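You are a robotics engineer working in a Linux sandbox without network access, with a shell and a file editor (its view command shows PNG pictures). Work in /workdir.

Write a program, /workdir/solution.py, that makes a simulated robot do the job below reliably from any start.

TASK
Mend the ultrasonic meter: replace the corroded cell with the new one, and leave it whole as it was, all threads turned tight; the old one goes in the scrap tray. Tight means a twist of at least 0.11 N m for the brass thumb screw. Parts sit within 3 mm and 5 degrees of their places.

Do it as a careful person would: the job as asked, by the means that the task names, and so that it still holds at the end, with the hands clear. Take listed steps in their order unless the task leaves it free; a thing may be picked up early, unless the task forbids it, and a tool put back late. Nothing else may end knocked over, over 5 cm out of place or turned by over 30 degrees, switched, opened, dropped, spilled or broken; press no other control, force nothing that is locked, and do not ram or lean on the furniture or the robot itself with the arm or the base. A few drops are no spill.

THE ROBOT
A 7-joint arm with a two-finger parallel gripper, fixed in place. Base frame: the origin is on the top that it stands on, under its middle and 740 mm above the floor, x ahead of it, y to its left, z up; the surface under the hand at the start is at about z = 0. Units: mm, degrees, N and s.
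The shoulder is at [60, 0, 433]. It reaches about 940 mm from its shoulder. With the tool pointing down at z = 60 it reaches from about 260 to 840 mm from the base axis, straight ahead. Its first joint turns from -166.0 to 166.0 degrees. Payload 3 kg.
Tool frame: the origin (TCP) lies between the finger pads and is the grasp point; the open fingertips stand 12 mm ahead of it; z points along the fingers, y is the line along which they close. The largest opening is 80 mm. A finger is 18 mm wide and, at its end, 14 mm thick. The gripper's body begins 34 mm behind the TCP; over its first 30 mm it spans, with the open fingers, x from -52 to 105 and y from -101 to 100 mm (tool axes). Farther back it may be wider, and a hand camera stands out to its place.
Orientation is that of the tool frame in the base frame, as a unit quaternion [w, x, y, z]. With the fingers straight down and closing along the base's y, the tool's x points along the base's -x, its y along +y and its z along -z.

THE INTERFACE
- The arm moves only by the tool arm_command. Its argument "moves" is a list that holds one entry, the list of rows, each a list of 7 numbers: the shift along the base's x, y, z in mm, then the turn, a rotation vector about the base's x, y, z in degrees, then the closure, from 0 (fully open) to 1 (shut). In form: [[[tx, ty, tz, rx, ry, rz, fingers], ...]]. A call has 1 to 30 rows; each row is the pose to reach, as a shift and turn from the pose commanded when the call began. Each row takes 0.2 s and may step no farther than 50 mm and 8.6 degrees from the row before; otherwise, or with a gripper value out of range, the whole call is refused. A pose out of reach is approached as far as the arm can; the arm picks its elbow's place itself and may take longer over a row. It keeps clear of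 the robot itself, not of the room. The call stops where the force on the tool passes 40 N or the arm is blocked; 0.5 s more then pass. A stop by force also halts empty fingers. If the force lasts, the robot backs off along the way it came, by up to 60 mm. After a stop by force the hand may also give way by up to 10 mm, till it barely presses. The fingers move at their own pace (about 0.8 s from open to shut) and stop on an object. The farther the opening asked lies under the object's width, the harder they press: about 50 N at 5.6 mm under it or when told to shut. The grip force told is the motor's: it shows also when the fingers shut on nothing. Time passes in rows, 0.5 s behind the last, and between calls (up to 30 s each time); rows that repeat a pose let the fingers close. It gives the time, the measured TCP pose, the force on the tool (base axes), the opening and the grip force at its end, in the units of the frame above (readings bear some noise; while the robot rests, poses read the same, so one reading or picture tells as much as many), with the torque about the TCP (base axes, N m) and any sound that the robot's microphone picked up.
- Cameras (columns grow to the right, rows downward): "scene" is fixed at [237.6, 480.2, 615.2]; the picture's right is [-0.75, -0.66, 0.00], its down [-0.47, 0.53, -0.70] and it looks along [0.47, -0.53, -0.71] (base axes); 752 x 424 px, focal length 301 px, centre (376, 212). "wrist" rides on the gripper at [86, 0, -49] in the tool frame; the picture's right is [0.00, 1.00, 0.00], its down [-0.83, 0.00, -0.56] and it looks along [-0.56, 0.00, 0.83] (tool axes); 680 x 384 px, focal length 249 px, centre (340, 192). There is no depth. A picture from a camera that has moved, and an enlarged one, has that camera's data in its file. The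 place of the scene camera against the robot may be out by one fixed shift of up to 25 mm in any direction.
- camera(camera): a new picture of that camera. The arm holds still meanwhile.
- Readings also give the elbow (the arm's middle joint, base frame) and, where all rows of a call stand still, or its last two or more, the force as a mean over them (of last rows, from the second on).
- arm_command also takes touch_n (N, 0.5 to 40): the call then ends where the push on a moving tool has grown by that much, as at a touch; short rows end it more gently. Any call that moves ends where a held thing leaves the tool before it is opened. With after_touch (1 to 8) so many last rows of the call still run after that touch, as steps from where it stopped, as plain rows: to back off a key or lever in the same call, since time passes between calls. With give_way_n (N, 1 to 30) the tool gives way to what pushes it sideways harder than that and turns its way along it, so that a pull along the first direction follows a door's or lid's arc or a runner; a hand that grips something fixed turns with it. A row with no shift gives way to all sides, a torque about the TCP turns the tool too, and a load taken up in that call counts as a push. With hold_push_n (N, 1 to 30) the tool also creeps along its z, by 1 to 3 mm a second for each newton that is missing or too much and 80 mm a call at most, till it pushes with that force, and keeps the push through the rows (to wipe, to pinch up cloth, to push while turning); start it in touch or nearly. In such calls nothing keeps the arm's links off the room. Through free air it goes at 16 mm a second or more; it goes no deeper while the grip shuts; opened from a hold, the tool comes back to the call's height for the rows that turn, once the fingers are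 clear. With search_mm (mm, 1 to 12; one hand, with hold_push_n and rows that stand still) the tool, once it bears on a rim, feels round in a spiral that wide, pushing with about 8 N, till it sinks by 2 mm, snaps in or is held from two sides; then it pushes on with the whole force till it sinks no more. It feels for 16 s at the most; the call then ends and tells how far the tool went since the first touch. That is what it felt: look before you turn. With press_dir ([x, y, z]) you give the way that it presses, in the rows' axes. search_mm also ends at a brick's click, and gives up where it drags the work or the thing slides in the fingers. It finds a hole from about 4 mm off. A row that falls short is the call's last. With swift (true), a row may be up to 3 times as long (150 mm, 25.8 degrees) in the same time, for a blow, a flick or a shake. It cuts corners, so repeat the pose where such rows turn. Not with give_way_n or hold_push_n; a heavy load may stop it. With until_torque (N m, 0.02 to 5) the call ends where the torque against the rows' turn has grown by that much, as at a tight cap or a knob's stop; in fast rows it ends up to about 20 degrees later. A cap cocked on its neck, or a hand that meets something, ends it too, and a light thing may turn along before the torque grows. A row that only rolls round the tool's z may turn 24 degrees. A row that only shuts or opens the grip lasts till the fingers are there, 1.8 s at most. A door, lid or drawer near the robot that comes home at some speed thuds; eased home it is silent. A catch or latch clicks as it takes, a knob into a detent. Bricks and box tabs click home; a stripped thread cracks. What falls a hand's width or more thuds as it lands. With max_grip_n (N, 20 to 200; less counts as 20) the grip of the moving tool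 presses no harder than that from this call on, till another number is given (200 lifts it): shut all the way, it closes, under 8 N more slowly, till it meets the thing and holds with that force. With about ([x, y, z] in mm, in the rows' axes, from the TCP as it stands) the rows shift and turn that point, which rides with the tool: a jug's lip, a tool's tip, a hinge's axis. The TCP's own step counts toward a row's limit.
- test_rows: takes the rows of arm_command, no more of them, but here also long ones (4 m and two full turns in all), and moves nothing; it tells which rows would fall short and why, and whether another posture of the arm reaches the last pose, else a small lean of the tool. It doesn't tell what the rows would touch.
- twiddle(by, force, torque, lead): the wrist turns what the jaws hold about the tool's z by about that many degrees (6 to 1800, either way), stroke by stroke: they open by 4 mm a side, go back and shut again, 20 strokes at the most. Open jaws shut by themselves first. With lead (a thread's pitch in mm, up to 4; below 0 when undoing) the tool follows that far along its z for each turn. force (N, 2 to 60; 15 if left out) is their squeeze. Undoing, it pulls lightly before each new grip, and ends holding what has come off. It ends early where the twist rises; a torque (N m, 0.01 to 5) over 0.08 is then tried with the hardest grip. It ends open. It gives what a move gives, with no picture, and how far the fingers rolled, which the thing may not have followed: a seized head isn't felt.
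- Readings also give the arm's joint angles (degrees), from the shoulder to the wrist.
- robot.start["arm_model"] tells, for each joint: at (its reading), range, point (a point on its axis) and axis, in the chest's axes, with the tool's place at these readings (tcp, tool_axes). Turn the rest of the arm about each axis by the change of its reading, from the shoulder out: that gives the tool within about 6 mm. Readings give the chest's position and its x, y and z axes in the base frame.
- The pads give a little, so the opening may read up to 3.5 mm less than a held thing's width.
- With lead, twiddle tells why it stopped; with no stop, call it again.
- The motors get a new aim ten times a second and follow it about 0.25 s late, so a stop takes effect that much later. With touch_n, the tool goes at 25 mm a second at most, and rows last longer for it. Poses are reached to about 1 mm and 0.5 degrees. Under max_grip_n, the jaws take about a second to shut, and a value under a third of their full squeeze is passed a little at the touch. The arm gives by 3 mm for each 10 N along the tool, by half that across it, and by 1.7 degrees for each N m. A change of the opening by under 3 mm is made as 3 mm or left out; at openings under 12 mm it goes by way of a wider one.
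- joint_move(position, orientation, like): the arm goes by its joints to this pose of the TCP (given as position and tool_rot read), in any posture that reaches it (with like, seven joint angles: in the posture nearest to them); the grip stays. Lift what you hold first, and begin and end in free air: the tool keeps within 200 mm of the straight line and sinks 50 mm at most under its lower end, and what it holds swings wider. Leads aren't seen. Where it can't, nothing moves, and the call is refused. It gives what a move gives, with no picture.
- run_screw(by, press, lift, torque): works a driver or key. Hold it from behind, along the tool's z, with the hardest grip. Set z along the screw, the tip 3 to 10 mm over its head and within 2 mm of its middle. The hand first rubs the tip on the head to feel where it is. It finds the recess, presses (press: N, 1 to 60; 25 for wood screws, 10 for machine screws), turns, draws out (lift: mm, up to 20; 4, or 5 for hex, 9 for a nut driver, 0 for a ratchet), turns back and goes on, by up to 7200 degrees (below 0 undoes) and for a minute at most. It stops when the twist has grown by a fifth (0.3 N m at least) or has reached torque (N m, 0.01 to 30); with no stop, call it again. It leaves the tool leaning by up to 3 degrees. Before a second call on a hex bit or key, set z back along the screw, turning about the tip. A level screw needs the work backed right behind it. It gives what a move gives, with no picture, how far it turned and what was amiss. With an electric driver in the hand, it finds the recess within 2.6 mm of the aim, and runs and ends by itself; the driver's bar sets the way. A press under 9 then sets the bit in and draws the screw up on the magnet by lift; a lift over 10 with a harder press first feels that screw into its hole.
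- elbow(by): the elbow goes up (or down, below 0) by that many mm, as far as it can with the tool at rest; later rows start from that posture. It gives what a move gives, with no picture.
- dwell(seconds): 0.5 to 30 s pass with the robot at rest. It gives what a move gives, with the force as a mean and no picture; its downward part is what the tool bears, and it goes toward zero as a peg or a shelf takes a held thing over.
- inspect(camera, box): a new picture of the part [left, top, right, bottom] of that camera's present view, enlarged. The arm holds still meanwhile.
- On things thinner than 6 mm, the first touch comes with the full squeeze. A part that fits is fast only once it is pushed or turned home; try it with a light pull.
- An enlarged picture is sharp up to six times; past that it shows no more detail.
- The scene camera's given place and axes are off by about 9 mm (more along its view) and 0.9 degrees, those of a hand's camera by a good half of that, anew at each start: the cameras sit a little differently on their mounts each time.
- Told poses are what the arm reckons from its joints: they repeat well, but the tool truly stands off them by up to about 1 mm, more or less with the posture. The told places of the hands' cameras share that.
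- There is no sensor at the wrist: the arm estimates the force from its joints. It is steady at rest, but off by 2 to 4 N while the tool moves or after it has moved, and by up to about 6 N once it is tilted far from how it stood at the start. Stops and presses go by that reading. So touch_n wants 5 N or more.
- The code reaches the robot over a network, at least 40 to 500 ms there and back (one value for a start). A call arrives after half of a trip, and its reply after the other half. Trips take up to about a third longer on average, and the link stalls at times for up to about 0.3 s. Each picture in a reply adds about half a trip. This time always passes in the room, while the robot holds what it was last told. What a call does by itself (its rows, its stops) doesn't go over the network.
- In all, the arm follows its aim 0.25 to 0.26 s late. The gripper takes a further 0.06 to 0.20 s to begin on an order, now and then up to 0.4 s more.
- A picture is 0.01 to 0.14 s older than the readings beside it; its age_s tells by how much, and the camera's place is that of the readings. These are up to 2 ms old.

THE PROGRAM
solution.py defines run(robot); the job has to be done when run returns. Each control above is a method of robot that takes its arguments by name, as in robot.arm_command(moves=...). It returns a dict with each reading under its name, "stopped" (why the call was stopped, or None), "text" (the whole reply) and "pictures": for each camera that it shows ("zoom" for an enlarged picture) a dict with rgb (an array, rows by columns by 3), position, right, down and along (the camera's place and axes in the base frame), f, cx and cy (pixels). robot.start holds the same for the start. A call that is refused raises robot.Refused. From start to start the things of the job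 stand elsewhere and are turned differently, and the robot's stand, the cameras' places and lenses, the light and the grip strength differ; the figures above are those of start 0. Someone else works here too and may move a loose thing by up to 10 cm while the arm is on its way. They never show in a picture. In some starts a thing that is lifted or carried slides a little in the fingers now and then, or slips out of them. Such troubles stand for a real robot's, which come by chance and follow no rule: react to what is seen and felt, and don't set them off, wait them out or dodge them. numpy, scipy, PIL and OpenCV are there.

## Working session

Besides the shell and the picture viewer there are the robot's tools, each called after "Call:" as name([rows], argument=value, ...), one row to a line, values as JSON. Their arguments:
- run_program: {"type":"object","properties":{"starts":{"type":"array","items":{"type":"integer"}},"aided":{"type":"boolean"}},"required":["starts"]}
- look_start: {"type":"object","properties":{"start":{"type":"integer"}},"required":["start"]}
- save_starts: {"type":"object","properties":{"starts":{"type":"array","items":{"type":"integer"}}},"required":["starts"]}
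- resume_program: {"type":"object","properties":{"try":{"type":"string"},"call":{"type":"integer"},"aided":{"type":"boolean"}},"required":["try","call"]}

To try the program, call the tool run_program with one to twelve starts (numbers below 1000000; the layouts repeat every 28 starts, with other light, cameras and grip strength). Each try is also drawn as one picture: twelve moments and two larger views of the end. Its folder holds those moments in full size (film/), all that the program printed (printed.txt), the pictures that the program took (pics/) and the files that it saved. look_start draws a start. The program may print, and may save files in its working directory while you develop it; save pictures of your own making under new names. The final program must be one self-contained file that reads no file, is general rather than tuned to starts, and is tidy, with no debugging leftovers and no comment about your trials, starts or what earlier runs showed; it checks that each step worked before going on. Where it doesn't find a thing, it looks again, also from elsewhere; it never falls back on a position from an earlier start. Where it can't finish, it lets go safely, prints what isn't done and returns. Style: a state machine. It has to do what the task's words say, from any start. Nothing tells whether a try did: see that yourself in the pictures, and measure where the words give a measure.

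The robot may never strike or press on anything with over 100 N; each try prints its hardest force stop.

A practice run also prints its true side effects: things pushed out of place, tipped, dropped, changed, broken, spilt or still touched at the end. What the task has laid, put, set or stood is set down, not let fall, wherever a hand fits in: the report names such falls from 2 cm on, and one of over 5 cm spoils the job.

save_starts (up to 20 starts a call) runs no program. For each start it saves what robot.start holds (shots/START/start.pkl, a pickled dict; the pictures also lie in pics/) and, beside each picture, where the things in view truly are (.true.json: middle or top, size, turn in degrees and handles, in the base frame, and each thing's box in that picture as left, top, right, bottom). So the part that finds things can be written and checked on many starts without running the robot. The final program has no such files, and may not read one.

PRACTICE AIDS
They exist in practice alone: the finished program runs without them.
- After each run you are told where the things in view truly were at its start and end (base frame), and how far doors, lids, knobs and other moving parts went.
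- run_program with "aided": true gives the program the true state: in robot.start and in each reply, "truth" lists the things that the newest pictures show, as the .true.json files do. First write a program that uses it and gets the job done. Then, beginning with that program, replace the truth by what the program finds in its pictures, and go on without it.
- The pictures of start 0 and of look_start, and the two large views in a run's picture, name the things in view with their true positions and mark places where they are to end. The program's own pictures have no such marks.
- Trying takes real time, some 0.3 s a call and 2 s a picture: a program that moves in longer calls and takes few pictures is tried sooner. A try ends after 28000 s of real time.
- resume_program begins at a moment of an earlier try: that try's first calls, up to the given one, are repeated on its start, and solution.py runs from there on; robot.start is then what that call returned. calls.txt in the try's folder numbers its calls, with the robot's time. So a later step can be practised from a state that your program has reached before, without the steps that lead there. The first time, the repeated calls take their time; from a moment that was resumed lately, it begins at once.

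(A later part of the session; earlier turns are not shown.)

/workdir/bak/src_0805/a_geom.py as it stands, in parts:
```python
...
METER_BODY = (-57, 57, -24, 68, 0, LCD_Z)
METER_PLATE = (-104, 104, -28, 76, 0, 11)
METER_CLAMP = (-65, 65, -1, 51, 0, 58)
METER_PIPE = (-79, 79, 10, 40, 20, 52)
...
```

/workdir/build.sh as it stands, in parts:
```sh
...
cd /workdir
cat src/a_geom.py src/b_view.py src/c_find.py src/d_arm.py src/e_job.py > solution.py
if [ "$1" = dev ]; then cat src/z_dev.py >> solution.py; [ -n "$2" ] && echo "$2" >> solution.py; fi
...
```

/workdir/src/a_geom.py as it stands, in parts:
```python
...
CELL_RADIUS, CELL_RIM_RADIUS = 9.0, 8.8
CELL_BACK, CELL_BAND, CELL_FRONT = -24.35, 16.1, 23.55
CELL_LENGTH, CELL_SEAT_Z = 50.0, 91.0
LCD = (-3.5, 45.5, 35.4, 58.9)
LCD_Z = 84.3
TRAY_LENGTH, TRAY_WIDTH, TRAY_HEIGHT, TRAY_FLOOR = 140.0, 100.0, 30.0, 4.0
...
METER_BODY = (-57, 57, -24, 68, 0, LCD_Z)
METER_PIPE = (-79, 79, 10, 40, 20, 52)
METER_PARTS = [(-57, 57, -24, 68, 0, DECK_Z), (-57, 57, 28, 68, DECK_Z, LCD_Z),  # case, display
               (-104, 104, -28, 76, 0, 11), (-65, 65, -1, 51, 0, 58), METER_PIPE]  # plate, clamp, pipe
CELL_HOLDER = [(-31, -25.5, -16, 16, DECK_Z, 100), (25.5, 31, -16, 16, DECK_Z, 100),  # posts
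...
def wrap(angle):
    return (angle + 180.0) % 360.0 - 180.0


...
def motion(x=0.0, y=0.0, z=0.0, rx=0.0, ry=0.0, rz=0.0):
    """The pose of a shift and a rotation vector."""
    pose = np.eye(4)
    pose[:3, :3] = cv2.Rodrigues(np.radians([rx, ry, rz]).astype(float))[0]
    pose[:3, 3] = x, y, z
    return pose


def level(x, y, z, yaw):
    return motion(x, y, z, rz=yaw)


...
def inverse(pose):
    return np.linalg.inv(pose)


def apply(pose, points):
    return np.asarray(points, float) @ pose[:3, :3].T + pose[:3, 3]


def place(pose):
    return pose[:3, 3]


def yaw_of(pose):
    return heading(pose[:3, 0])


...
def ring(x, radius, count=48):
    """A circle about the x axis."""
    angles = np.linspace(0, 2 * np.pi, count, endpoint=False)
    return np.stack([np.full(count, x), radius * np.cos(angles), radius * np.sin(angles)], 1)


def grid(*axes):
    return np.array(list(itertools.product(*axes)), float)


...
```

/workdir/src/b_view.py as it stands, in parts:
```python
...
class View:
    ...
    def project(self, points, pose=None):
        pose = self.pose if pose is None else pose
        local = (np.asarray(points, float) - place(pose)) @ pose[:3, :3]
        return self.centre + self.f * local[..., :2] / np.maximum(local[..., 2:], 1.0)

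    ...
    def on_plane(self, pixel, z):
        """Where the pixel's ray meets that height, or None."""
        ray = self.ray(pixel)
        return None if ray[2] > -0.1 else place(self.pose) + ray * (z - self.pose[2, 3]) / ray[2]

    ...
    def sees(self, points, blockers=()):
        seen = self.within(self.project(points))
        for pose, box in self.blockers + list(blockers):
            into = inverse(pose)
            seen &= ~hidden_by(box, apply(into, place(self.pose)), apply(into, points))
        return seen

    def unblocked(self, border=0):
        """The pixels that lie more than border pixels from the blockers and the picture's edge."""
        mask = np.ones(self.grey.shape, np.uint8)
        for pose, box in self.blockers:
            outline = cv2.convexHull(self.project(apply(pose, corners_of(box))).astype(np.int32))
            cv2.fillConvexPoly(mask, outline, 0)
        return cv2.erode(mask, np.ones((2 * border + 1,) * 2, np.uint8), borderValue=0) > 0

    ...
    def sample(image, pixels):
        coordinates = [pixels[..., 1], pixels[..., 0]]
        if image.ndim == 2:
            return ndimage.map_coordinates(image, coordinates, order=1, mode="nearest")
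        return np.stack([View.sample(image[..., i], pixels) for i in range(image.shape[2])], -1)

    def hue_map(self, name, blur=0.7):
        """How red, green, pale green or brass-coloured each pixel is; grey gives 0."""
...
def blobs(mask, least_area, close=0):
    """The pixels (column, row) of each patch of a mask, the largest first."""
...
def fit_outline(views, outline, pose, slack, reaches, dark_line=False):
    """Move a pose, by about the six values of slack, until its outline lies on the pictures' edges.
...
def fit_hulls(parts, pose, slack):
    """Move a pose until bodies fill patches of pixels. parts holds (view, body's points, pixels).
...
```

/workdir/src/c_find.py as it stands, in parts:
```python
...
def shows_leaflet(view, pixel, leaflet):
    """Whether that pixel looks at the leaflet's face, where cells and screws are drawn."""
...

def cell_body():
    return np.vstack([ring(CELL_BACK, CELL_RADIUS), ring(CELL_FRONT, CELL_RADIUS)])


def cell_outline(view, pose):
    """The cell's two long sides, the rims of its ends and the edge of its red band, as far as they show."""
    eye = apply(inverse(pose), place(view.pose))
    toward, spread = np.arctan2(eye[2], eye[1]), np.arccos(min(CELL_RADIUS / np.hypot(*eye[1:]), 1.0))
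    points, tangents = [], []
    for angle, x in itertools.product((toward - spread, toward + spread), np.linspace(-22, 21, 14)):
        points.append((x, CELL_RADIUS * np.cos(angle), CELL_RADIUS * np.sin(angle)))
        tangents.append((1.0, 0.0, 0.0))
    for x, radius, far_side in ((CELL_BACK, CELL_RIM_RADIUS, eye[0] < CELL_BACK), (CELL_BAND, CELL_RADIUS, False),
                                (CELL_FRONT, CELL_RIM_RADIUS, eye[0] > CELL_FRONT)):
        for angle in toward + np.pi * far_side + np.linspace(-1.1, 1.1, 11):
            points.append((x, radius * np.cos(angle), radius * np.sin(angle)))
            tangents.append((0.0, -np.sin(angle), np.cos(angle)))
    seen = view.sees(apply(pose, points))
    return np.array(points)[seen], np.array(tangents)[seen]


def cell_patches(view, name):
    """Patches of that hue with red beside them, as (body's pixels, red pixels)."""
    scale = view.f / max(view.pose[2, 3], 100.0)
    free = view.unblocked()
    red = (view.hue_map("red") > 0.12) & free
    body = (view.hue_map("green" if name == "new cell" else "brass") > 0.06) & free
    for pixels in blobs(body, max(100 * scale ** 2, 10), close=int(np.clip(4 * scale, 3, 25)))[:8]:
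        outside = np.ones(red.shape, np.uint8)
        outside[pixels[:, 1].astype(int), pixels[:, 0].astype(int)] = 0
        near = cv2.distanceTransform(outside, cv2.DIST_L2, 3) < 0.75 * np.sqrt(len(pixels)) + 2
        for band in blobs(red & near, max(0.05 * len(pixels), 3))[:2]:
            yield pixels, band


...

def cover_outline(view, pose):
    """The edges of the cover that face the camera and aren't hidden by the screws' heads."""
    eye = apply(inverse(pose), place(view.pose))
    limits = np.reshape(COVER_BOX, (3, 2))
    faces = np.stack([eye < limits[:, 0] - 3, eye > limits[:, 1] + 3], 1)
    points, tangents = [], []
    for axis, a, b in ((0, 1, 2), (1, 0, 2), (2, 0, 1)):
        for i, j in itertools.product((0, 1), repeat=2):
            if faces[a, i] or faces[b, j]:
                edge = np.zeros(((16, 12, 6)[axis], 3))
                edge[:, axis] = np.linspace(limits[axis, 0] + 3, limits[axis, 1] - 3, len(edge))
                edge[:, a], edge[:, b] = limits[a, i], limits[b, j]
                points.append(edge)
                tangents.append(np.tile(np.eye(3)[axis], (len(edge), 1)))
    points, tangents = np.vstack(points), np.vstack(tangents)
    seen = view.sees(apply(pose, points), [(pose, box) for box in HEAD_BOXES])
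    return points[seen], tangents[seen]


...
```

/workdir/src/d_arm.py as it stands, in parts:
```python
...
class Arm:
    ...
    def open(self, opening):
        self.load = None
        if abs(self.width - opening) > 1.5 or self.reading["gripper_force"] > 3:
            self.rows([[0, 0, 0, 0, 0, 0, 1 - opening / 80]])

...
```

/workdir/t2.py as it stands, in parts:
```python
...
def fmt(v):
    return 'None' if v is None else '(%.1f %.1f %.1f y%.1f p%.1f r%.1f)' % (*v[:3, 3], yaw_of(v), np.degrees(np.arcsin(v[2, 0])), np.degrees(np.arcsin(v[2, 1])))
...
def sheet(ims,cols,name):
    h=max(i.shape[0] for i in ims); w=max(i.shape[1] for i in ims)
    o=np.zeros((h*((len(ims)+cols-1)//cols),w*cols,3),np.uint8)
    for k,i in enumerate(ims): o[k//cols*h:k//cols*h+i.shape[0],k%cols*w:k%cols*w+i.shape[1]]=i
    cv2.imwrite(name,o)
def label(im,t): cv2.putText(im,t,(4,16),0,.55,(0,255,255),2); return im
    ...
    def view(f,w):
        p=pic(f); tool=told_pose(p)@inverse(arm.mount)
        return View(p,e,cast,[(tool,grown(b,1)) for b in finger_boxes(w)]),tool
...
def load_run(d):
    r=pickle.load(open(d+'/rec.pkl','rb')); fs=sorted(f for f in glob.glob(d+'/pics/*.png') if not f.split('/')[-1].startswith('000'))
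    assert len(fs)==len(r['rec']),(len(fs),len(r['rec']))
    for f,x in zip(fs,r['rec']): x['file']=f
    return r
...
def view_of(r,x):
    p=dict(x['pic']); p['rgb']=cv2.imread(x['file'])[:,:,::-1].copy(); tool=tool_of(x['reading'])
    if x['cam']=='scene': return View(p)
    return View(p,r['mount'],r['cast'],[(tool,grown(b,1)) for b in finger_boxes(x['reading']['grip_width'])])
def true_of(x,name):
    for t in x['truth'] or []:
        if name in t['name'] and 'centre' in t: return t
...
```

View /workdir/pics/t.png

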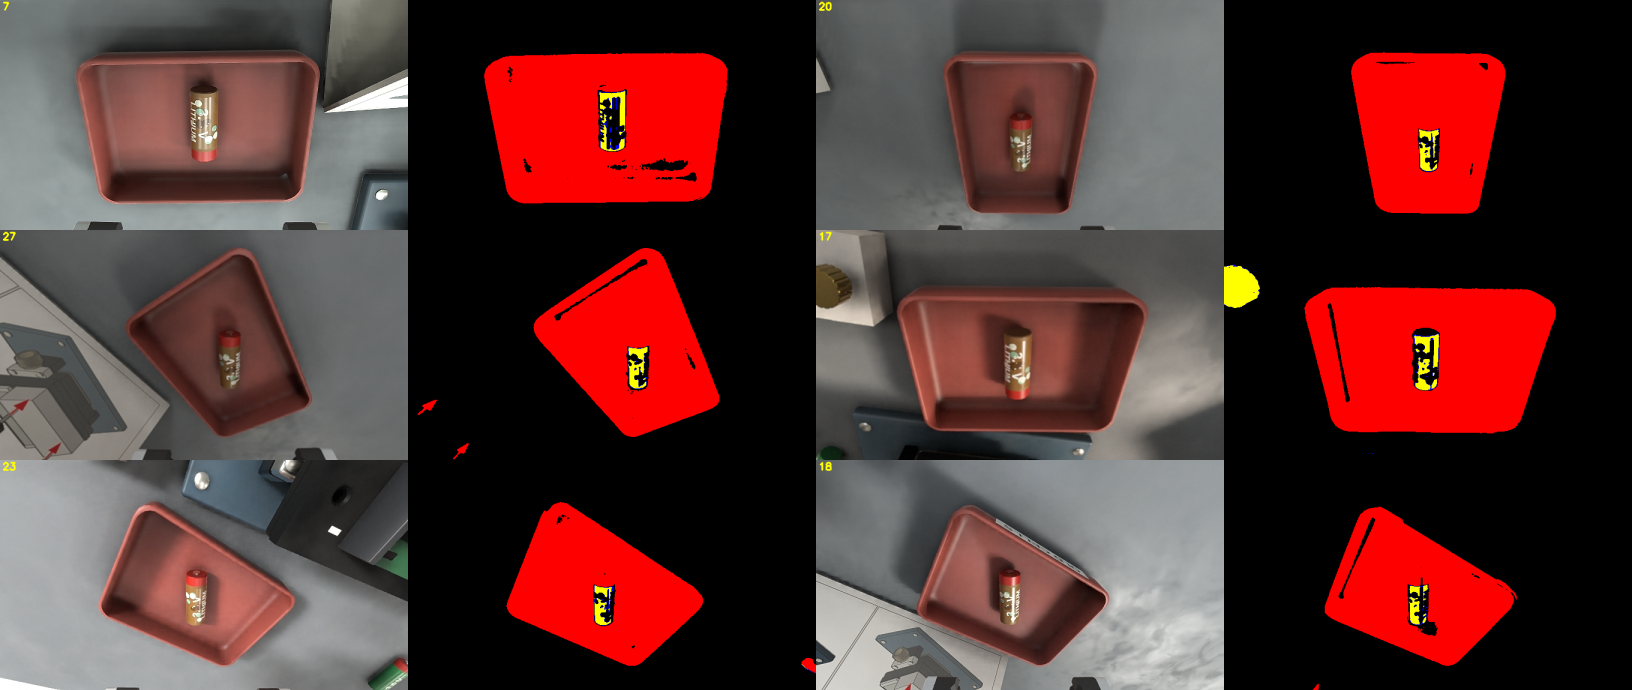

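```bash
cd /workdir && cp -r src bak/src_0840 && python3 - <<'E'
s=open('src/c_find.py').read()
a=s.index('def cell_body():'); b=s.index('def cell_outline(')
s=s[:a]+'''def cell_sleeve():
    return np.vstack([ring(CELL_BACK, CELL_RADIUS), ring(CELL_BAND, CELL_RADIUS)])


'''+s[b:]
a=s.index('def cell_patches('); b=s.index('def cover_outline(')
s=s[:a]+'''def sleeve_patches(view, name):
    """The patches that have the hue of that cell's sleeve."""
    scale = view.f / max(view.pose[2, 3], 100.0)
    sleeve = (view.hue_map(SLEEVE_HUES[name]) > 0.06) & view.unblocked()
    return blobs(sleeve, max(100 * scale ** 2, 10), close=int(np.clip(4 * scale, 3, 25)))[:8]


def hue_on_cell(view, hue, pose, xs):
    """How strongly a cell at that pose shows a hue, at those places along its axis."""
    _, y, z = apply(inverse(pose), place(view.pose))
    x, angle = grid(xs, np.arctan2(z, y) + np.linspace(-0.7, 0.7, 5)).T
    points = apply(pose, np.stack([x, CELL_RADIUS * np.cos(angle), CELL_RADIUS * np.sin(angle)], 1))
    return float(np.percentile(view.sample(view.hue_map(hue), view.project(points)), 70))


def resting_places(view, pixel, meter):
    """Where a cell seen at that pixel may lie: on the meter's top, and on its plate or else the table."""
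    def above(box, z):
        point = view.on_plane(pixel, z)
        x, y, _ = apply(inverse(meter), point)
        return [point] if box[0] < x < box[1] and box[2] < y < box[3] else []

    on_table = view.on_plane(pixel, CELL_RADIUS + 1)
    if on_table is None:
        return []
    return above(METER_BODY, CELL_SEAT_Z) + (above(METER_PLATE, METER_PLATE[5] + CELL_RADIUS) or [on_table])


def find_cell(view, name, meter, leaflet):
    """The pose of a lying cell, with x toward its red end, or None."""
    fits = []
    for pixels in sleeve_patches(view, name):
        middle = (pixels.min(0) + pixels.max(0)) / 2
        for point in [] if shows_leaflet(view, middle, leaflet) else resting_places(view, middle, meter):
            if np.linalg.norm(point - place(meter)) > 520 or not 150 < len(pixels) / view.scale(point) ** 2 < 1500:
                continue
            sleeve = motion(x=-(CELL_BACK + CELL_BAND) / 2)
            pose, miss = min((fit_hulls([(view, cell_sleeve(), pixels)], level(*point, yaw) @ sleeve,
                                        (20, 20, 3, .01, 4, 40)) for yaw in (0, 60, 120)), key=lambda fit: fit[1])
            red, pose = max(((hue_on_cell(view, "red", end, BAND_XS), end)
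                             for end in (pose, pose @ inverse(sleeve) @ motion(rz=180) @ sleeve)), key=lambda e: e[0])
            if red > 0.1:
                fits.append((miss / (1.0 + 0.8 / view.scale(point)), pose))
    miss, pose = min(fits, key=lambda fit: fit[0], default=(np.inf, None))
    return pose if miss < 1 else None


def fit_held_cell(view, name, guess):
    """The pose of the cell in the fingers, where it may have slid and tipped; None if it isn't made out."""
    slack = (10, 0.7, 5, .01, 12, 0.7)
    middle, reach = view.project(place(guess)), 25 * view.scale(place(guess))
    starts = [guess] + [fit_hulls([(view, cell_sleeve(), pixels)], guess, slack)[0]
                        for pixels in sleeve_patches(view, name) if np.linalg.norm(pixels.mean(0) - middle) < reach]
    pose, share = max((fit_outline([view], cell_outline, start, slack, (2, 1, 0.6)) for start in starts),
                      key=lambda fit: fit[1])
    return pose if share > 0.6 else None


'''+s[b:]
open('src/c_find.py','w').write(s)
s=open('src/a_geom.py').read()
s=s.replace('''CELL_LENGTH, CELL_SEAT_Z = 50.0, 91.0
''','''CELL_LENGTH, CELL_SEAT_Z = 50.0, 91.0
SLEEVE_HUES, SLEEVE_XS, BAND_XS = {"old cell": "brass", "new cell": "green"}, range(-20, 13, 4), (18, 20, 22)
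''')
s=s.replace('''METER_PIPE = (-79, 79, 10, 40, 20, 52)
''','''METER_PLATE = (-104, 104, -28, 76, 0, 11)
''').replace('''(-104, 104, -28, 76, 0, 11), (-65, 65, -1, 51, 0, 58), METER_PIPE]  # plate, clamp, pipe''','''(-65, 65, -1, 51, 0, 58), (-79, 79, 10, 40, 20, 52), METER_PLATE]  # clamp, pipe''')
open('src/a_geom.py','w').write(s)
E
cat > t9.py <<'E'
from t2 import *
import os
old={}
exec(''.join(open(f'bak/src_0840/{n}.py').read() for n in ('a_geom','b_view','c_find')),old)
runs=[d for d in sorted(glob.glob('runs/*')) if os.path.exists(d+'/rec.pkl') and d.split('/')[1][:3] in sys.argv[1].split(',')]
tot=Counter()
for d in runs:
    try: r=load_run(d)
    except Exception as e: print(d,e); continue
    for x in r['rec']:
        if x['state'] not in ('survey','fetch_cell','check_tray','check_cell','bin_old_cell') or x['truth'] is None: continue
        if x['state']=='survey' and x['kind']=='inspect': continue
        v=view_of(r,x)
        for name,key in (('new cell','new cell'),('old cell','corroded')):
            if name=='old cell' and x['state']=='bin_old_cell': continue
            t=true_of(x,key); out=[]
            for f in (old['find_cell'],find_cell):
                t0=time.time(); c=f(v,name,r['meter'],r['leaflet']); dt=time.time()-t0
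                if c is None: out.append('miss' if t else 'none')
                elif t is None: out.append('FALSE'+fmt(c))
                else:
                    e=place(c)-t['centre']; ea=wrap(yaw_of(c)-t['yaw'])
                    out.append('ok' if np.linalg.norm(e)<4 and abs(ea)<8 else 'off%s %.0f'%(np.round(e),ea))
            tot[(name,x['state'],out[0][:3],out[1][:3])]+=1
            if out[1] not in('ok','none') and (out[1]!='miss' or out[0]!='miss' or x['state']!='survey'): print(x['file'],x['state'],name,out,'%.1fs'%dt)
for k in sorted(tot): print(k,tot[k])
E
python3 t9.py 021,023 2>&1 | tail -120
```

```text
runs/021_start2/pics/013_wrist.png survey new cell ['off[-3.  0. -5.] -21', 'miss'] 0.0s
runs/021_start2/pics/126_wrist.png bin_old_cell new cell ['miss', 'miss'] 0.0s
runs/021_start2/pics/133_wrist.png fetch_cell new cell ['ok', 'miss'] 0.2s
runs/021_start2/pics/136_zoom.png fetch_cell new cell ['ok', 'miss'] 0.1s
runs/021_start2/pics/157_zoom.png check_cell new cell ['miss', 'miss'] 0.1s
runs/021_start4/pics/013_wrist.png survey new cell ['ok', 'off[-4.  0. -5.] -1'] 0.1s
runs/021_start4/pics/126_wrist.png bin_old_cell new cell ['miss', 'miss'] 0.0s
runs/021_start4/pics/151_zoom.png fetch_cell new cell ['ok', 'miss'] 0.1s
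runs/021_start4/pics/172_zoom.png check_cell new cell ['miss', 'miss'] 0.1s
runs/021_start5/pics/011_wrist.png survey new cell ['off[-2.  1. -1.] -9', 'off[-4.  3. -8.] 1'] 0.0s
runs/021_start5/pics/013_wrist.png survey new cell ['ok', 'off[-4. -0. -6.] -3'] 0.0s
runs/021_start5/pics/126_wrist.png bin_old_cell new cell ['miss', 'miss'] 0.0s
runs/021_start5/pics/132_wrist.png fetch_cell new cell ['ok', 'off[ 3.  6. -8.] -0'] 0.1s
runs/021_start5/pics/132_wrist.png fetch_cell old cell ['miss', 'miss'] 0.1s
runs/021_start5/pics/135_zoom.png fetch_cell new cell ['ok', 'miss'] 0.0s
runs/021_start5/pics/135_zoom.png fetch_cell old cell ['miss', 'miss'] 0.0s
runs/021_start5/pics/157_zoom.png check_cell new cell ['miss', 'miss'] 0.1s
runs/021_start5/pics/157_zoom.png check_cell old cell ['miss', 'miss'] 0.0s
runs/021_start6/pics/011_wrist.png survey new cell ['off[-2.  1. -3.] -0', 'miss'] 0.0s
runs/021_start6/pics/013_wrist.png survey new cell ['ok', 'miss'] 0.0s
runs/021_start6/pics/126_wrist.png bin_old_cell new cell ['miss', 'miss'] 0.0s
runs/021_start6/pics/133_wrist.png fetch_cell new cell ['ok', 'off[-1. -3. -4.] 1'] 0.0s
runs/021_start6/pics/160_zoom.png check_cell new cell ['miss', 'miss'] 0.1s
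runs/021_start8/pics/011_wrist.png survey new cell ['ok', 'off[ 0.  2. -6.] -0'] 0.0s
runs/021_start8/pics/126_wrist.png bin_old_cell new cell ['miss', 'miss'] 0.0s
runs/021_start8/pics/132_wrist.png fetch_cell new cell ['ok', 'off[ 6.  1. -5.] -1'] 0.1s
runs/021_start8/pics/132_wrist.png fetch_cell old cell ['miss', 'miss'] 0.1s
runs/021_start8/pics/136_zoom.png fetch_cell new cell ['ok', 'miss'] 0.1s
runs/021_start8/pics/136_zoom.png fetch_cell old cell ['miss', 'miss'] 0.0s
runs/021_start8/pics/157_zoom.png check_cell new cell ['miss', 'miss'] 0.1s
runs/021_start8/pics/157_zoom.png check_cell old cell ['miss', 'miss'] 0.0s
runs/021_start9/pics/011_wrist.png survey new cell ['ok', 'miss'] 0.0s
runs/021_start9/pics/013_wrist.png survey new cell ['ok', 'miss'] 0.0s
runs/021_start9/pics/125_wrist.png bin_old_cell new cell ['miss', 'miss'] 0.0s
runs/021_start9/pics/135_zoom.png fetch_cell new cell ['ok', 'miss'] 0.0s
runs/021_start9/pics/158_zoom.png check_cell new cell ['miss', 'miss'] 0.1s
runs/023_start17/pics/008_wrist.png survey new cell ['ok', 'off[  4.   3. -10.] -2'] 0.1s
runs/023_start17/pics/131_zoom.png check_tray new cell ['miss', 'miss'] 0.1s
runs/023_start17/pics/131_zoom.png check_tray old cell ['miss', 'off[ -6.   4. -10.] 0'] 0.2s
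runs/023_start17/pics/133_wrist.png fetch_cell old cell ['miss', 'miss'] 0.2s
runs/023_start17/pics/137_zoom.png fetch_cell old cell ['miss', 'miss'] 0.1s
runs/023_start17/pics/160_zoom.png check_cell new cell ['miss', 'miss'] 0.1s
runs/023_start17/pics/160_zoom.png check_cell old cell ['miss', 'miss'] 0.0s
runs/023_start18/pics/008_wrist.png survey new cell ['ok', 'miss'] 0.1s
runs/023_start18/pics/125_wrist.png bin_old_cell new cell ['miss', 'miss'] 0.0s
runs/023_start18/pics/132_zoom.png check_tray new cell ['miss', 'miss'] 0.0s
runs/023_start18/pics/132_zoom.png check_tray old cell ['miss', 'off[ 16.  11. -15.] 180'] 0.0s
runs/023_start18/pics/134_wrist.png fetch_cell new cell ['ok', 'miss'] 0.1s
runs/023_start18/pics/134_wrist.png fetch_cell old cell ['miss', 'miss'] 0.0s
runs/023_start18/pics/137_zoom.png fetch_cell old cell ['miss', 'miss'] 0.0s
runs/023_start18/pics/140_wrist.png fetch_cell new cell ['ok', 'off[ 3.  1. -3.] -1'] 0.1s
runs/023_start18/pics/140_wrist.png fetch_cell old cell ['off[ 4.  7. -4.] 9', 'miss'] 0.0s
runs/023_start18/pics/143_zoom.png fetch_cell old cell ['miss', 'miss'] 0.0s
runs/023_start18/pics/159_zoom.png fetch_cell new cell ['ok', 'miss'] 0.1s
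runs/023_start18/pics/182_zoom.png check_cell new cell ['miss', 'miss'] 0.1s
runs/023_start20/pics/008_wrist.png survey new cell ['off[1. 3. 4.] 4', 'off[-2. -5. -7.] 1'] 0.1s
runs/023_start20/pics/013_wrist.png survey new cell ['ok', 'miss'] 0.1s
runs/023_start20/pics/125_wrist.png bin_old_cell new cell ['miss', 'miss'] 0.0s
runs/023_start20/pics/131_zoom.png check_tray new cell ['miss', 'miss'] 0.0s
runs/023_start20/pics/131_zoom.png check_tray old cell ['miss', 'off[ 17.   1. -11.] -179'] 0.1s
runs/023_start20/pics/134_wrist.png fetch_cell old cell ['miss', 'miss'] 0.1s
runs/023_start20/pics/137_zoom.png fetch_cell old cell ['miss', 'miss'] 0.0s
runs/023_start20/pics/153_zoom.png fetch_cell new cell ['ok', 'miss'] 0.1s
runs/023_start20/pics/176_zoom.png check_cell new cell ['miss', 'miss'] 0.1s
runs/023_start23/pics/011_wrist.png survey new cell ['ok', 'miss'] 0.1s
runs/023_start23/pics/013_wrist.png survey new cell ['ok', 'miss'] 0.1s
runs/023_start23/pics/125_wrist.png bin_old_cell new cell ['off[-0.  1.  1.] 9', 'off[-10.   4.  -5.] 9'] 0.1s
runs/023_start23/pics/132_zoom.png check_tray new cell ['ok', 'miss'] 0.2s
runs/023_start23/pics/132_zoom.png check_tray old cell ['miss', 'off[ -7.  20. -14.] -179'] 0.1s
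runs/023_start23/pics/134_wrist.png fetch_cell new cell ['ok', 'off[-4.  4. -6.] 2'] 0.1s
runs/023_start23/pics/134_wrist.png fetch_cell old cell ['miss', 'miss'] 0.0s
runs/023_start23/pics/137_zoom.png fetch_cell new cell ['ok', 'miss'] 0.1s
runs/023_start23/pics/151_wrist.png fetch_cell new cell ['off[-1.  1.  5.] 0', 'miss'] 0.2s
runs/023_start23/pics/151_wrist.png fetch_cell old cell ['miss', 'miss'] 0.1s
runs/023_start23/pics/155_zoom.png fetch_cell old cell ['miss', 'miss'] 0.0s
runs/023_start23/pics/188_zoom.png fetch_cell new cell ['off[-0. -7.  0.] 1', 'off[-1. -7. -1.] 1'] 0.1s
runs/023_start27/pics/011_wrist.png survey new cell ['off[-1.  1. -4.] 5', 'off[-2.  1. -9.] 4'] 0.1s
runs/023_start27/pics/013_wrist.png survey new cell ['off[-5. -2. -8.] -1', 'off[ -9.  -4. -15.] 5'] 0.1s
runs/023_start27/pics/125_wrist.png bin_old_cell new cell ['miss', 'miss'] 0.0s
runs/023_start27/pics/132_zoom.png check_tray new cell ['miss', 'miss'] 0.0s
runs/023_start27/pics/132_zoom.png check_tray old cell ['miss', 'off[ 18.  -6. -12.] -179'] 0.0s
runs/023_start27/pics/134_wrist.png fetch_cell new cell ['ok', 'off[ 3.  0. -3.] -2'] 0.0s
runs/023_start27/pics/134_wrist.png fetch_cell old cell ['miss', 'miss'] 0.2s
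runs/023_start27/pics/138_zoom.png fetch_cell old cell ['miss', 'miss'] 0.1s
runs/023_start27/pics/162_zoom.png check_cell new cell ['miss', 'miss'] 0.2s
runs/023_start27/pics/162_zoom.png check_cell old cell ['miss', 'miss'] 0.0s
runs/023_start7/pics/011_wrist.png survey new cell ['ok', 'off[-1. -2. -6.] 1'] 0.0s
runs/023_start7/pics/014_wrist.png survey new cell ['ok', 'off[-0. -4. -5.] 4'] 0.0s
runs/023_start7/pics/141_wrist.png bin_old_cell new cell ['miss', 'miss'] 0.0s
runs/023_start7/pics/147_zoom.png check_tray new cell ['miss', 'miss'] 0.0s
runs/023_start7/pics/147_zoom.png check_tray old cell ['miss', 'off[ -4.   3. -10.] -0'] 0.0s
runs/023_start7/pics/150_wrist.png fetch_cell new cell ['ok', 'off[-3.  0. -4.] -1'] 0.2s
runs/023_start7/pics/150_wrist.png fetch_cell old cell ['miss', 'miss'] 0.0s
runs/023_start7/pics/190_zoom.png check_cell new cell ['miss', 'miss'] 0.1s
('new cell', 'bin_old_cell', 'mis', 'mis') 12
('new cell', 'bin_old_cell', 'off', 'off') 1
('new cell', 'bin_old_cell', 'ok', 'ok') 1
('new cell', 'check_cell', 'mis', 'mis') 13
('new cell', 'check_tray', 'mis', 'mis') 5
('new cell', 'check_tray', 'ok', 'mis') 1
('new cell', 'fetch_cell', 'off', 'mis') 1
('new cell', 'fetch_cell', 'off', 'off') 1
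('new cell', 'fetch_cell', 'off', 'ok') 4
('new cell', 'fetch_cell', 'ok', 'mis') 11
('new cell', 'fetch_cell', 'ok', 'off') 8
('new cell', 'fetch_cell', 'ok', 'ok') 33
('new cell', 'survey', 'mis', 'mis') 12
('new cell', 'survey', 'off', 'mis') 3
('new cell', 'survey', 'off', 'off') 4
('new cell', 'survey', 'off', 'ok') 3
('new cell', 'survey', 'ok', 'mis') 7
('new cell', 'survey', 'ok', 'off') 8
('new cell', 'survey', 'ok', 'ok') 5
('old cell', 'check_cell', 'mis', 'mis') 5
('old cell', 'check_cell', 'non', 'non') 8
('old cell', 'check_tray', 'mis', 'off') 6
('old cell', 'fetch_cell', 'mis', 'mis') 21
('old cell', 'fetch_cell', 'non', 'non') 36
('old cell', 'fetch_cell', 'off', 'mis') 1
('old cell', 'survey', 'non', 'non') 42
```

```bash
cd /workdir && python3 - <<'E'
from t2 import *
ims=[]
for d,f,name in (('023_start20','176','new cell'),('023_start20','153','new cell'),('021_start5','135','new cell'),('023_start18','140','old cell'),('021_start2','133','new cell'),('023_start27','162','new cell')):
    r=load_run('runs/'+d)
    x=[x for x in r['rec'] if f in x['file'].split('/')[-1]][0]
    v=view_of(r,x); im=v.rgb[:,:,::-1].copy()
    h=v.hue_map(SLEEVE_HUES[name]); m=np.zeros_like(im); m[h>0.03]=(255,0,0); m[h>0.06]=(0,255,255); m[v.hue_map('red')>0.12]=(0,0,255)
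    ims+=[label(im,d+f),m]
sheet([cv2.resize(i,None,fx=.6,fy=.6,interpolation=cv2.INTER_AREA) for i in ims],4,'pics/t.png')
E
```

```text
(no output)
```

View /workdir/pics/t.png

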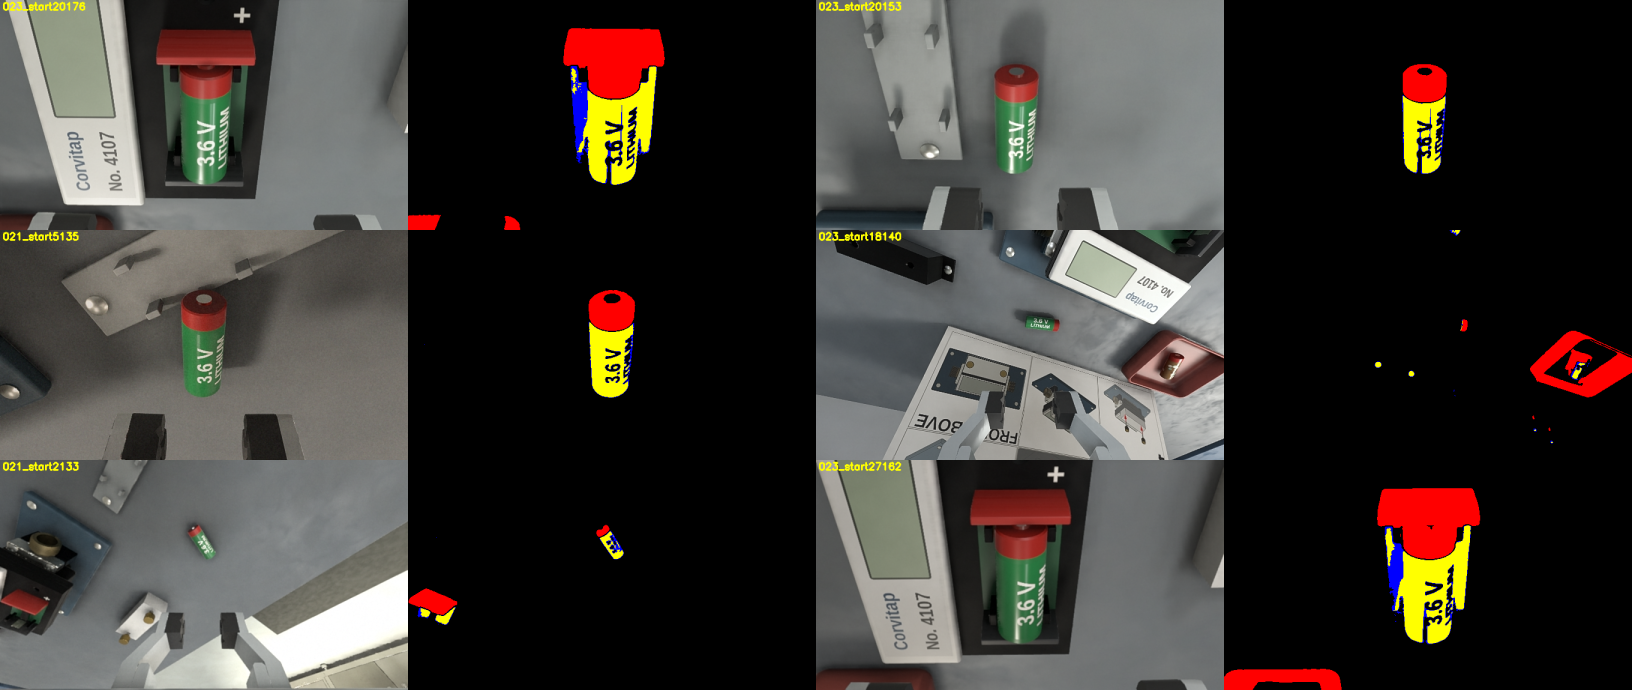

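```bash
cd /workdir && python3 - <<'E'
s=open('src/c_find.py').read()
a=s.index('def cell_sleeve():'); b=s.index('def cell_outline(')
s=s[:a]+s[b:]
a=s.index('def hue_on_cell(')
s=s[:a]+'''def fit_sleeve(view, pixels, guess, slack):
    """Move a cell's pose until the part of its sleeve that faces the camera fills the patch."""
    sleeve = np.vstack([ring(CELL_BACK, CELL_RADIUS), ring(CELL_BAND, CELL_RADIUS)])
    eye = apply(inverse(guess), place(view.pose))
    return fit_hulls([(view, sleeve[(eye - sleeve)[:, 1:] @ eye[1:] < eye[1:] @ eye[1:]], pixels)], guess, slack)


'''+s[a:]
a=s.index('def find_cell('); b=s.index('def cover_outline(')
s=s[:a]+'''def cell_guesses(view, name, meter, leaflet):
    """Rough poses for that cell: in the holder, and wherever a patch has the hue and shape of its sleeve."""
    guesses = [meter @ motion(z=CELL_SEAT_Z, rz=turn) for turn in (0, 180)]
    for pixels in sleeve_patches(view, name):
        middle = (pixels.min(0) + pixels.max(0)) / 2
        for point in [] if shows_leaflet(view, middle, leaflet) else resting_places(view, middle, meter):
            if np.linalg.norm(point - place(meter)) < 520 and 120 < len(pixels) / view.scale(point) ** 2 < 1500:
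                fits = [fit_sleeve(view, pixels, level(*point, yaw) @ motion(x=4), (20, 20, 0.5, .01, 2, 40))
                        for yaw in range(0, 360, 60)]
                guesses += [pose for pose, miss in sorted(fits, key=lambda fit: fit[1])[:4] if miss < 4]
    return guesses


def find_cell(view, name, meter, leaflet):
    """The pose of a lying cell, with x toward its red end, or None."""
    fits = []
    for guess in cell_guesses(view, name, meter, leaflet):
        if view.sees(place(guess)) and hue_on_cell(view, "red", guess, BAND_XS) > 0.04:
            pose, share = fit_outline([view], cell_outline, guess, (4, 4, 3, .01, 4, 8), (3, 1.5, 1))
            red, sleeve = hue_on_cell(view, "red", pose, BAND_XS), hue_on_cell(view, SLEEVE_HUES[name], pose, SLEEVE_XS)
            if share > 0.55 and red > 0.1 and sleeve > 0.05:
                fits.append((share + red, pose))
    return max(fits, key=lambda fit: fit[0], default=(0, None))[1]


def fit_held_cell(view, name, guess):
    """The pose of the cell in the fingers, where it may have slid and tipped; None if it isn't made out."""
    slack = (10, 0.7, 5, .01, 12, 0.7)
    middle, reach = view.project(place(guess)), 25 * view.scale(place(guess))
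    starts = [guess] + [fit_sleeve(view, pixels, guess, slack)[0] for pixels in sleeve_patches(view, name)
                        if np.linalg.norm(pixels.mean(0) - middle) < reach]
    pose, share = max((fit_outline([view], cell_outline, start, slack, (2, 1, 0.6)) for start in starts),
                      key=lambda fit: fit[1])
    return pose if share > 0.6 else None


'''+s[b:]
s=s.replace('sleeve[(eye - sleeve)[:, 1:] @ eye[1:] < eye[1:] @ eye[1:]]','sleeve[sleeve[:, 1:] @ eye[1:] > 0]')
open('src/c_find.py','w').write(s)
E
python3 t9.py 021,023 2>&1 | grep -v "'miss', 'miss'" | tail -80
```

```text
runs/021_start2/pics/011_wrist.png survey new cell ['off[-1.  2. -2.] 8', 'miss'] 0.1s
runs/021_start2/pics/133_wrist.png fetch_cell new cell ['ok', 'off[ 4.  4. -8.] 2'] 0.4s
runs/021_start6/pics/011_wrist.png survey new cell ['off[-2.  1. -3.] -0', 'miss'] 0.1s
runs/021_start6/pics/013_wrist.png survey new cell ['ok', 'off[-4. -3. -5.] -5'] 0.3s
runs/021_start8/pics/008_wrist.png survey new cell ['off[ 3. -0.  5.] 0', 'off[ 3. -0.  3.] -0'] 0.3s
runs/021_start8/pics/132_wrist.png fetch_cell new cell ['ok', 'off[ 4. -0. -8.] 1'] 0.3s
runs/021_start9/pics/011_wrist.png survey new cell ['ok', 'miss'] 0.1s
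runs/021_start9/pics/013_wrist.png survey new cell ['ok', 'miss'] 0.1s
runs/021_start9/pics/132_wrist.png fetch_cell new cell ['ok', 'off[ 0.  1. -4.] -1'] 0.3s
runs/023_start17/pics/125_wrist.png bin_old_cell new cell ['ok', 'off[ 1. -3.  4.] -0'] 0.5s
runs/023_start17/pics/133_wrist.png fetch_cell new cell ['ok', 'off[-2.  2. -4.] -2'] 0.3s
runs/023_start18/pics/008_wrist.png survey new cell ['ok', 'miss'] 0.1s
runs/023_start18/pics/137_zoom.png fetch_cell new cell ['off[-0. -4. -0.] -2', 'off[ 0. -5. -0.] 0'] 0.1s
runs/023_start18/pics/140_wrist.png fetch_cell old cell ['off[ 4.  7. -4.] 9', 'miss'] 0.2s
runs/023_start20/pics/013_wrist.png survey new cell ['ok', 'miss'] 0.1s
runs/023_start20/pics/131_zoom.png check_tray old cell ['miss', 'off[7. 0. 1.] -180'] 0.2s
runs/023_start23/pics/011_wrist.png survey new cell ['ok', 'miss'] 0.1s
runs/023_start23/pics/132_zoom.png check_tray old cell ['miss', 'off[-3.  9.  0.] 179'] 0.2s
runs/023_start23/pics/188_zoom.png fetch_cell new cell ['off[-0. -7.  0.] 1', 'off[ 1. -7.  1.] 0'] 0.1s
runs/023_start27/pics/132_zoom.png check_tray old cell ['miss', 'off[ 7. -2.  2.] -179'] 0.2s
runs/023_start7/pics/014_wrist.png survey new cell ['ok', 'miss'] 0.2s
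runs/023_start7/pics/164_wrist.png fetch_cell new cell ['ok', 'off[-1. -4. -4.] -3'] 0.1s
('new cell', 'bin_old_cell', 'mis', 'mis') 12
('new cell', 'bin_old_cell', 'off', 'ok') 1
('new cell', 'bin_old_cell', 'ok', 'off') 1
('new cell', 'check_cell', 'mis', 'ok') 13
('new cell', 'check_tray', 'mis', 'mis') 5
('new cell', 'check_tray', 'ok', 'ok') 1
('new cell', 'fetch_cell', 'off', 'off') 2
('new cell', 'fetch_cell', 'off', 'ok') 4
('new cell', 'fetch_cell', 'ok', 'off') 5
('new cell', 'fetch_cell', 'ok', 'ok') 47
('new cell', 'survey', 'mis', 'mis') 12
('new cell', 'survey', 'off', 'mis') 2
('new cell', 'survey', 'off', 'off') 1
('new cell', 'survey', 'off', 'ok') 7
('new cell', 'survey', 'ok', 'mis') 6
('new cell', 'survey', 'ok', 'off') 1
('new cell', 'survey', 'ok', 'ok') 13
('old cell', 'check_cell', 'mis', 'mis') 5
('old cell', 'check_cell', 'non', 'non') 8
('old cell', 'check_tray', 'mis', 'mis') 1
('old cell', 'check_tray', 'mis', 'off') 3
('old cell', 'check_tray', 'mis', 'ok') 2
('old cell', 'fetch_cell', 'mis', 'mis') 21
('old cell', 'fetch_cell', 'non', 'non') 36
('old cell', 'fetch_cell', 'off', 'mis') 1
('old cell', 'survey', 'non', 'non') 42
```

```bash
cd /workdir && cat > /tmp/dbg.py <<'E'
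import sys; sys.path.insert(0,'/workdir')
from t2 import *
for d,f,name in (('021_start9','011','new cell'),('021_start9','013','new cell'),('023_start18','008','new cell'),('023_start20','013','new cell'),('023_start23','011','new cell'),('023_start20','131','old cell'),('023_start23','132','old cell'),('023_start18','132','old cell')):
    r=load_run('runs/'+d)
    x=[x for x in r['rec'] if f in x['file'].split('/')[-1]][0]
    v=view_of(r,x); t=true_of(x,'new cell' if name[0]=='n' else 'corroded'); print(d,f,t['centre'],t['yaw'],'scale %.2f'%v.scale(np.array(t['centre'])))
    for g in cell_guesses(v,name,r['meter'],r['leaflet'])[2:]:
        p,sh=fit_outline([v],cell_outline,g,(4,4,3,.01,4,8),(3,1.5,1))
        print('   ',fmt(g),'%.2f'%hue_on_cell(v,'red',g,BAND_XS),'->',fmt(p),'%.2f red %.2f sl %.2f'%(sh,hue_on_cell(v,'red',p,BAND_XS),hue_on_cell(v,SLEEVE_HUES[name],p,SLEEVE_XS)))
E
python3 /tmp/dbg.py
```

```text
021_start9 011 [310.0, 410.0, 9.0] -10.0 scale 0.58
    (305.5 409.8 9.8 y-15.0 p9.9 r1.3) -0.18 -> (307.3 410.0 8.5 y-12.5 p3.0 r1.0) 0.46 red 0.23 sl 0.11
    (298.4 411.2 9.8 y164.8 p-10.1 r-1.3) -0.01 -> (301.4 409.8 10.7 y167.1 p-3.4 r-1.1) 0.46 red -0.01 sl 0.11
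    (306.2 407.5 9.8 y-18.6 p4.5 r-1.7) -0.03 -> (306.2 405.4 8.7 y-24.8 p4.8 r-1.2) 0.70 red -0.01 sl 0.10
    (298.8 409.7 9.8 y161.4 p-4.5 r1.7) -0.01 -> (301.0 406.6 9.7 y156.4 p-0.7 r1.5) 0.56 red -0.03 sl 0.09
021_start9 013 [310.0, 410.0, 9.0] -10.0 scale 0.58
    (305.5 409.2 9.8 y-11.2 p9.0 r0.9) -0.15 -> (307.5 409.1 5.7 y-12.2 p5.7 r1.0) 0.75 red 0.26 sl 0.13
    (298.5 410.6 9.8 y168.7 p-9.2 r-0.9) -0.01 -> (300.7 410.6 6.4 y166.0 p-20.3 r-1.5) 0.48 red -0.25 sl 0.11
    (306.0 407.4 9.8 y-14.8 p5.0 r-2.1) -0.00 -> (307.5 409.1 6.7 y-12.1 p3.3 r-2.3) 0.75 red 0.26 sl 0.13
    (298.6 409.3 9.8 y165.2 p-5.0 r2.1) -0.01 -> (300.2 410.6 6.0 y166.5 p-19.2 r2.3) 0.52 red -0.24 sl 0.11
023_start18 008 [340.0, 328.0, 9.0] -165.0 scale 0.58
    (342.8 328.4 9.9 y-169.1 p6.3 r-0.6) 0.02 -> (345.9 326.4 7.0 y-178.3 p16.4 r1.2) 0.57 red -0.19 sl 0.10
    (350.3 330.2 9.8 y10.8 p-6.5 r0.6) -0.01 -> (347.2 326.8 5.4 y2.3 p-17.1 r-1.1) 0.54 red -0.19 sl 0.09
    (343.0 327.5 9.8 y-166.6 p5.0 r2.1) 0.09 -> (342.1 326.2 7.1 y-166.3 p-0.4 r2.1) 0.51 red 0.30 sl 0.11
    (350.5 329.6 9.8 y13.3 p-5.0 r-2.1) -0.01 -> (347.3 326.6 5.0 y2.8 p-16.2 r-3.9) 0.52 red -0.19 sl 0.09
023_start20 013 [408.0, 41.0, 9.0] -4.0 scale 0.52
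    (404.6 41.5 9.8 y5.3 p10.2 r-0.5) -0.20 -> (405.4 42.0 10.1 y3.4 p13.8 r-0.1) 0.79 red -0.20 sl 0.14
    (397.4 41.6 9.8 y-174.4 p-10.4 r0.5) -0.01 -> (397.0 42.4 9.5 y-167.5 p-24.8 r2.4) 0.87 red -0.07 sl 0.14
    (404.6 41.0 9.7 y1.9 p8.2 r-4.9) -0.06 -> (406.9 40.8 8.6 y-4.8 p1.2 r-4.4) 0.93 red 0.28 sl 0.14
    (397.2 41.4 9.7 y-178.0 p-8.2 r4.9) -0.01 -> (396.7 42.1 9.0 y-168.4 p-23.8 r7.0) 0.84 red -0.06 sl 0.14
023_start23 011 [290.0, 459.0, 9.0] -85.0 scale 0.57
    (290.5 461.9 9.8 y-77.3 p7.3 r1.1) -0.09 -> (288.5 460.3 8.3 y-84.9 p0.5 r1.6) 0.98 red 0.30 sl 0.17
    (289.0 462.1 9.8 y-80.6 p7.2 r-2.5) -0.01 -> (288.3 460.5 8.0 y-85.0 p0.5 r-2.3) 0.98 red 0.30 sl 0.17
    (289.2 469.3 9.8 y102.8 p-7.4 r-1.1) -0.02 -> (288.3 467.6 9.4 y96.0 p-4.7 r-1.8) 0.74 red -0.02 sl 0.18
    (288.2 469.6 9.8 y99.5 p-7.3 r2.6) -0.02 -> (288.1 467.8 9.0 y95.9 p-4.7 r2.2) 0.72 red -0.02 sl 0.18
023_start20 131 [769.0, 121.0, 13.0] -180.0 scale 1.93
    (773.4 122.0 9.5 y-179.5 p8.0 r-0.0) 0.12 -> (775.0 121.1 7.8 y-179.3 p10.3 r-0.1) 0.64 red 0.01 sl 0.08
    (772.8 122.7 9.5 y179.0 p4.4 r-2.5) 0.33 -> (779.8 121.7 -0.4 y177.0 p5.0 r-2.3) 0.56 red 0.03 sl 0.08
    (781.0 122.1 9.4 y0.5 p-8.4 r0.0) 0.18 -> (778.5 121.2 11.4 y0.5 p-5.6 r0.0) 0.49 red 0.18 sl 0.08
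    (780.7 122.6 9.4 y-0.9 p-4.3 r2.4) 0.18 -> (776.2 121.2 13.7 y0.3 p0.7 r2.5) 0.61 red 0.18 sl 0.08
023_start23 132 [555.0, 440.0, 13.0] -69.0 scale 1.86
    (552.7 445.4 9.4 y-69.8 p6.4 r-3.0) 0.23 -> (552.8 446.2 9.7 y-69.8 p10.4 r-2.9) 0.70 red 0.01 sl 0.09
    (550.1 452.6 9.3 y110.2 p-6.4 r3.0) 0.17 -> (551.8 448.9 13.0 y110.4 p-1.0 r3.0) 0.69 red 0.17 sl 0.09
    (554.1 446.1 9.5 y-66.8 p8.1 r0.5) 0.07 -> (552.9 445.9 10.5 y-69.8 p11.3 r1.0) 0.66 red 0.01 sl 0.09
    (555.2 445.7 9.5 y-65.4 p4.1 r2.6) 0.31 -> (554.3 446.1 8.1 y-63.4 p2.4 r2.5) 0.52 red 0.32 sl 0.08
023_start18 132 [331.0, 669.0, 13.0] -150.0 scale 1.83
    (334.3 671.2 9.5 y-148.8 p7.6 r1.9) 0.08 -> (335.2 671.3 9.7 y-150.1 p11.1 r2.1) 0.69 red 0.02 sl 0.08
    (340.8 675.1 9.4 y31.2 p-7.8 r-2.0) 0.12 -> (338.1 673.0 12.5 y30.1 p0.1 r-2.1) 0.67 red 0.12 sl 0.08
    (332.7 672.6 9.4 y-152.5 p2.8 r-2.7) 0.33 -> (330.9 668.9 12.7 y-150.0 p-0.1 r-2.8) 0.93 red 0.39 sl 0.08
    (339.9 676.2 9.3 y27.6 p-2.6 r2.5) 0.12 -> (338.2 673.1 12.2 y30.1 p2.6 r2.5) 0.67 red 0.12 sl 0.08
```

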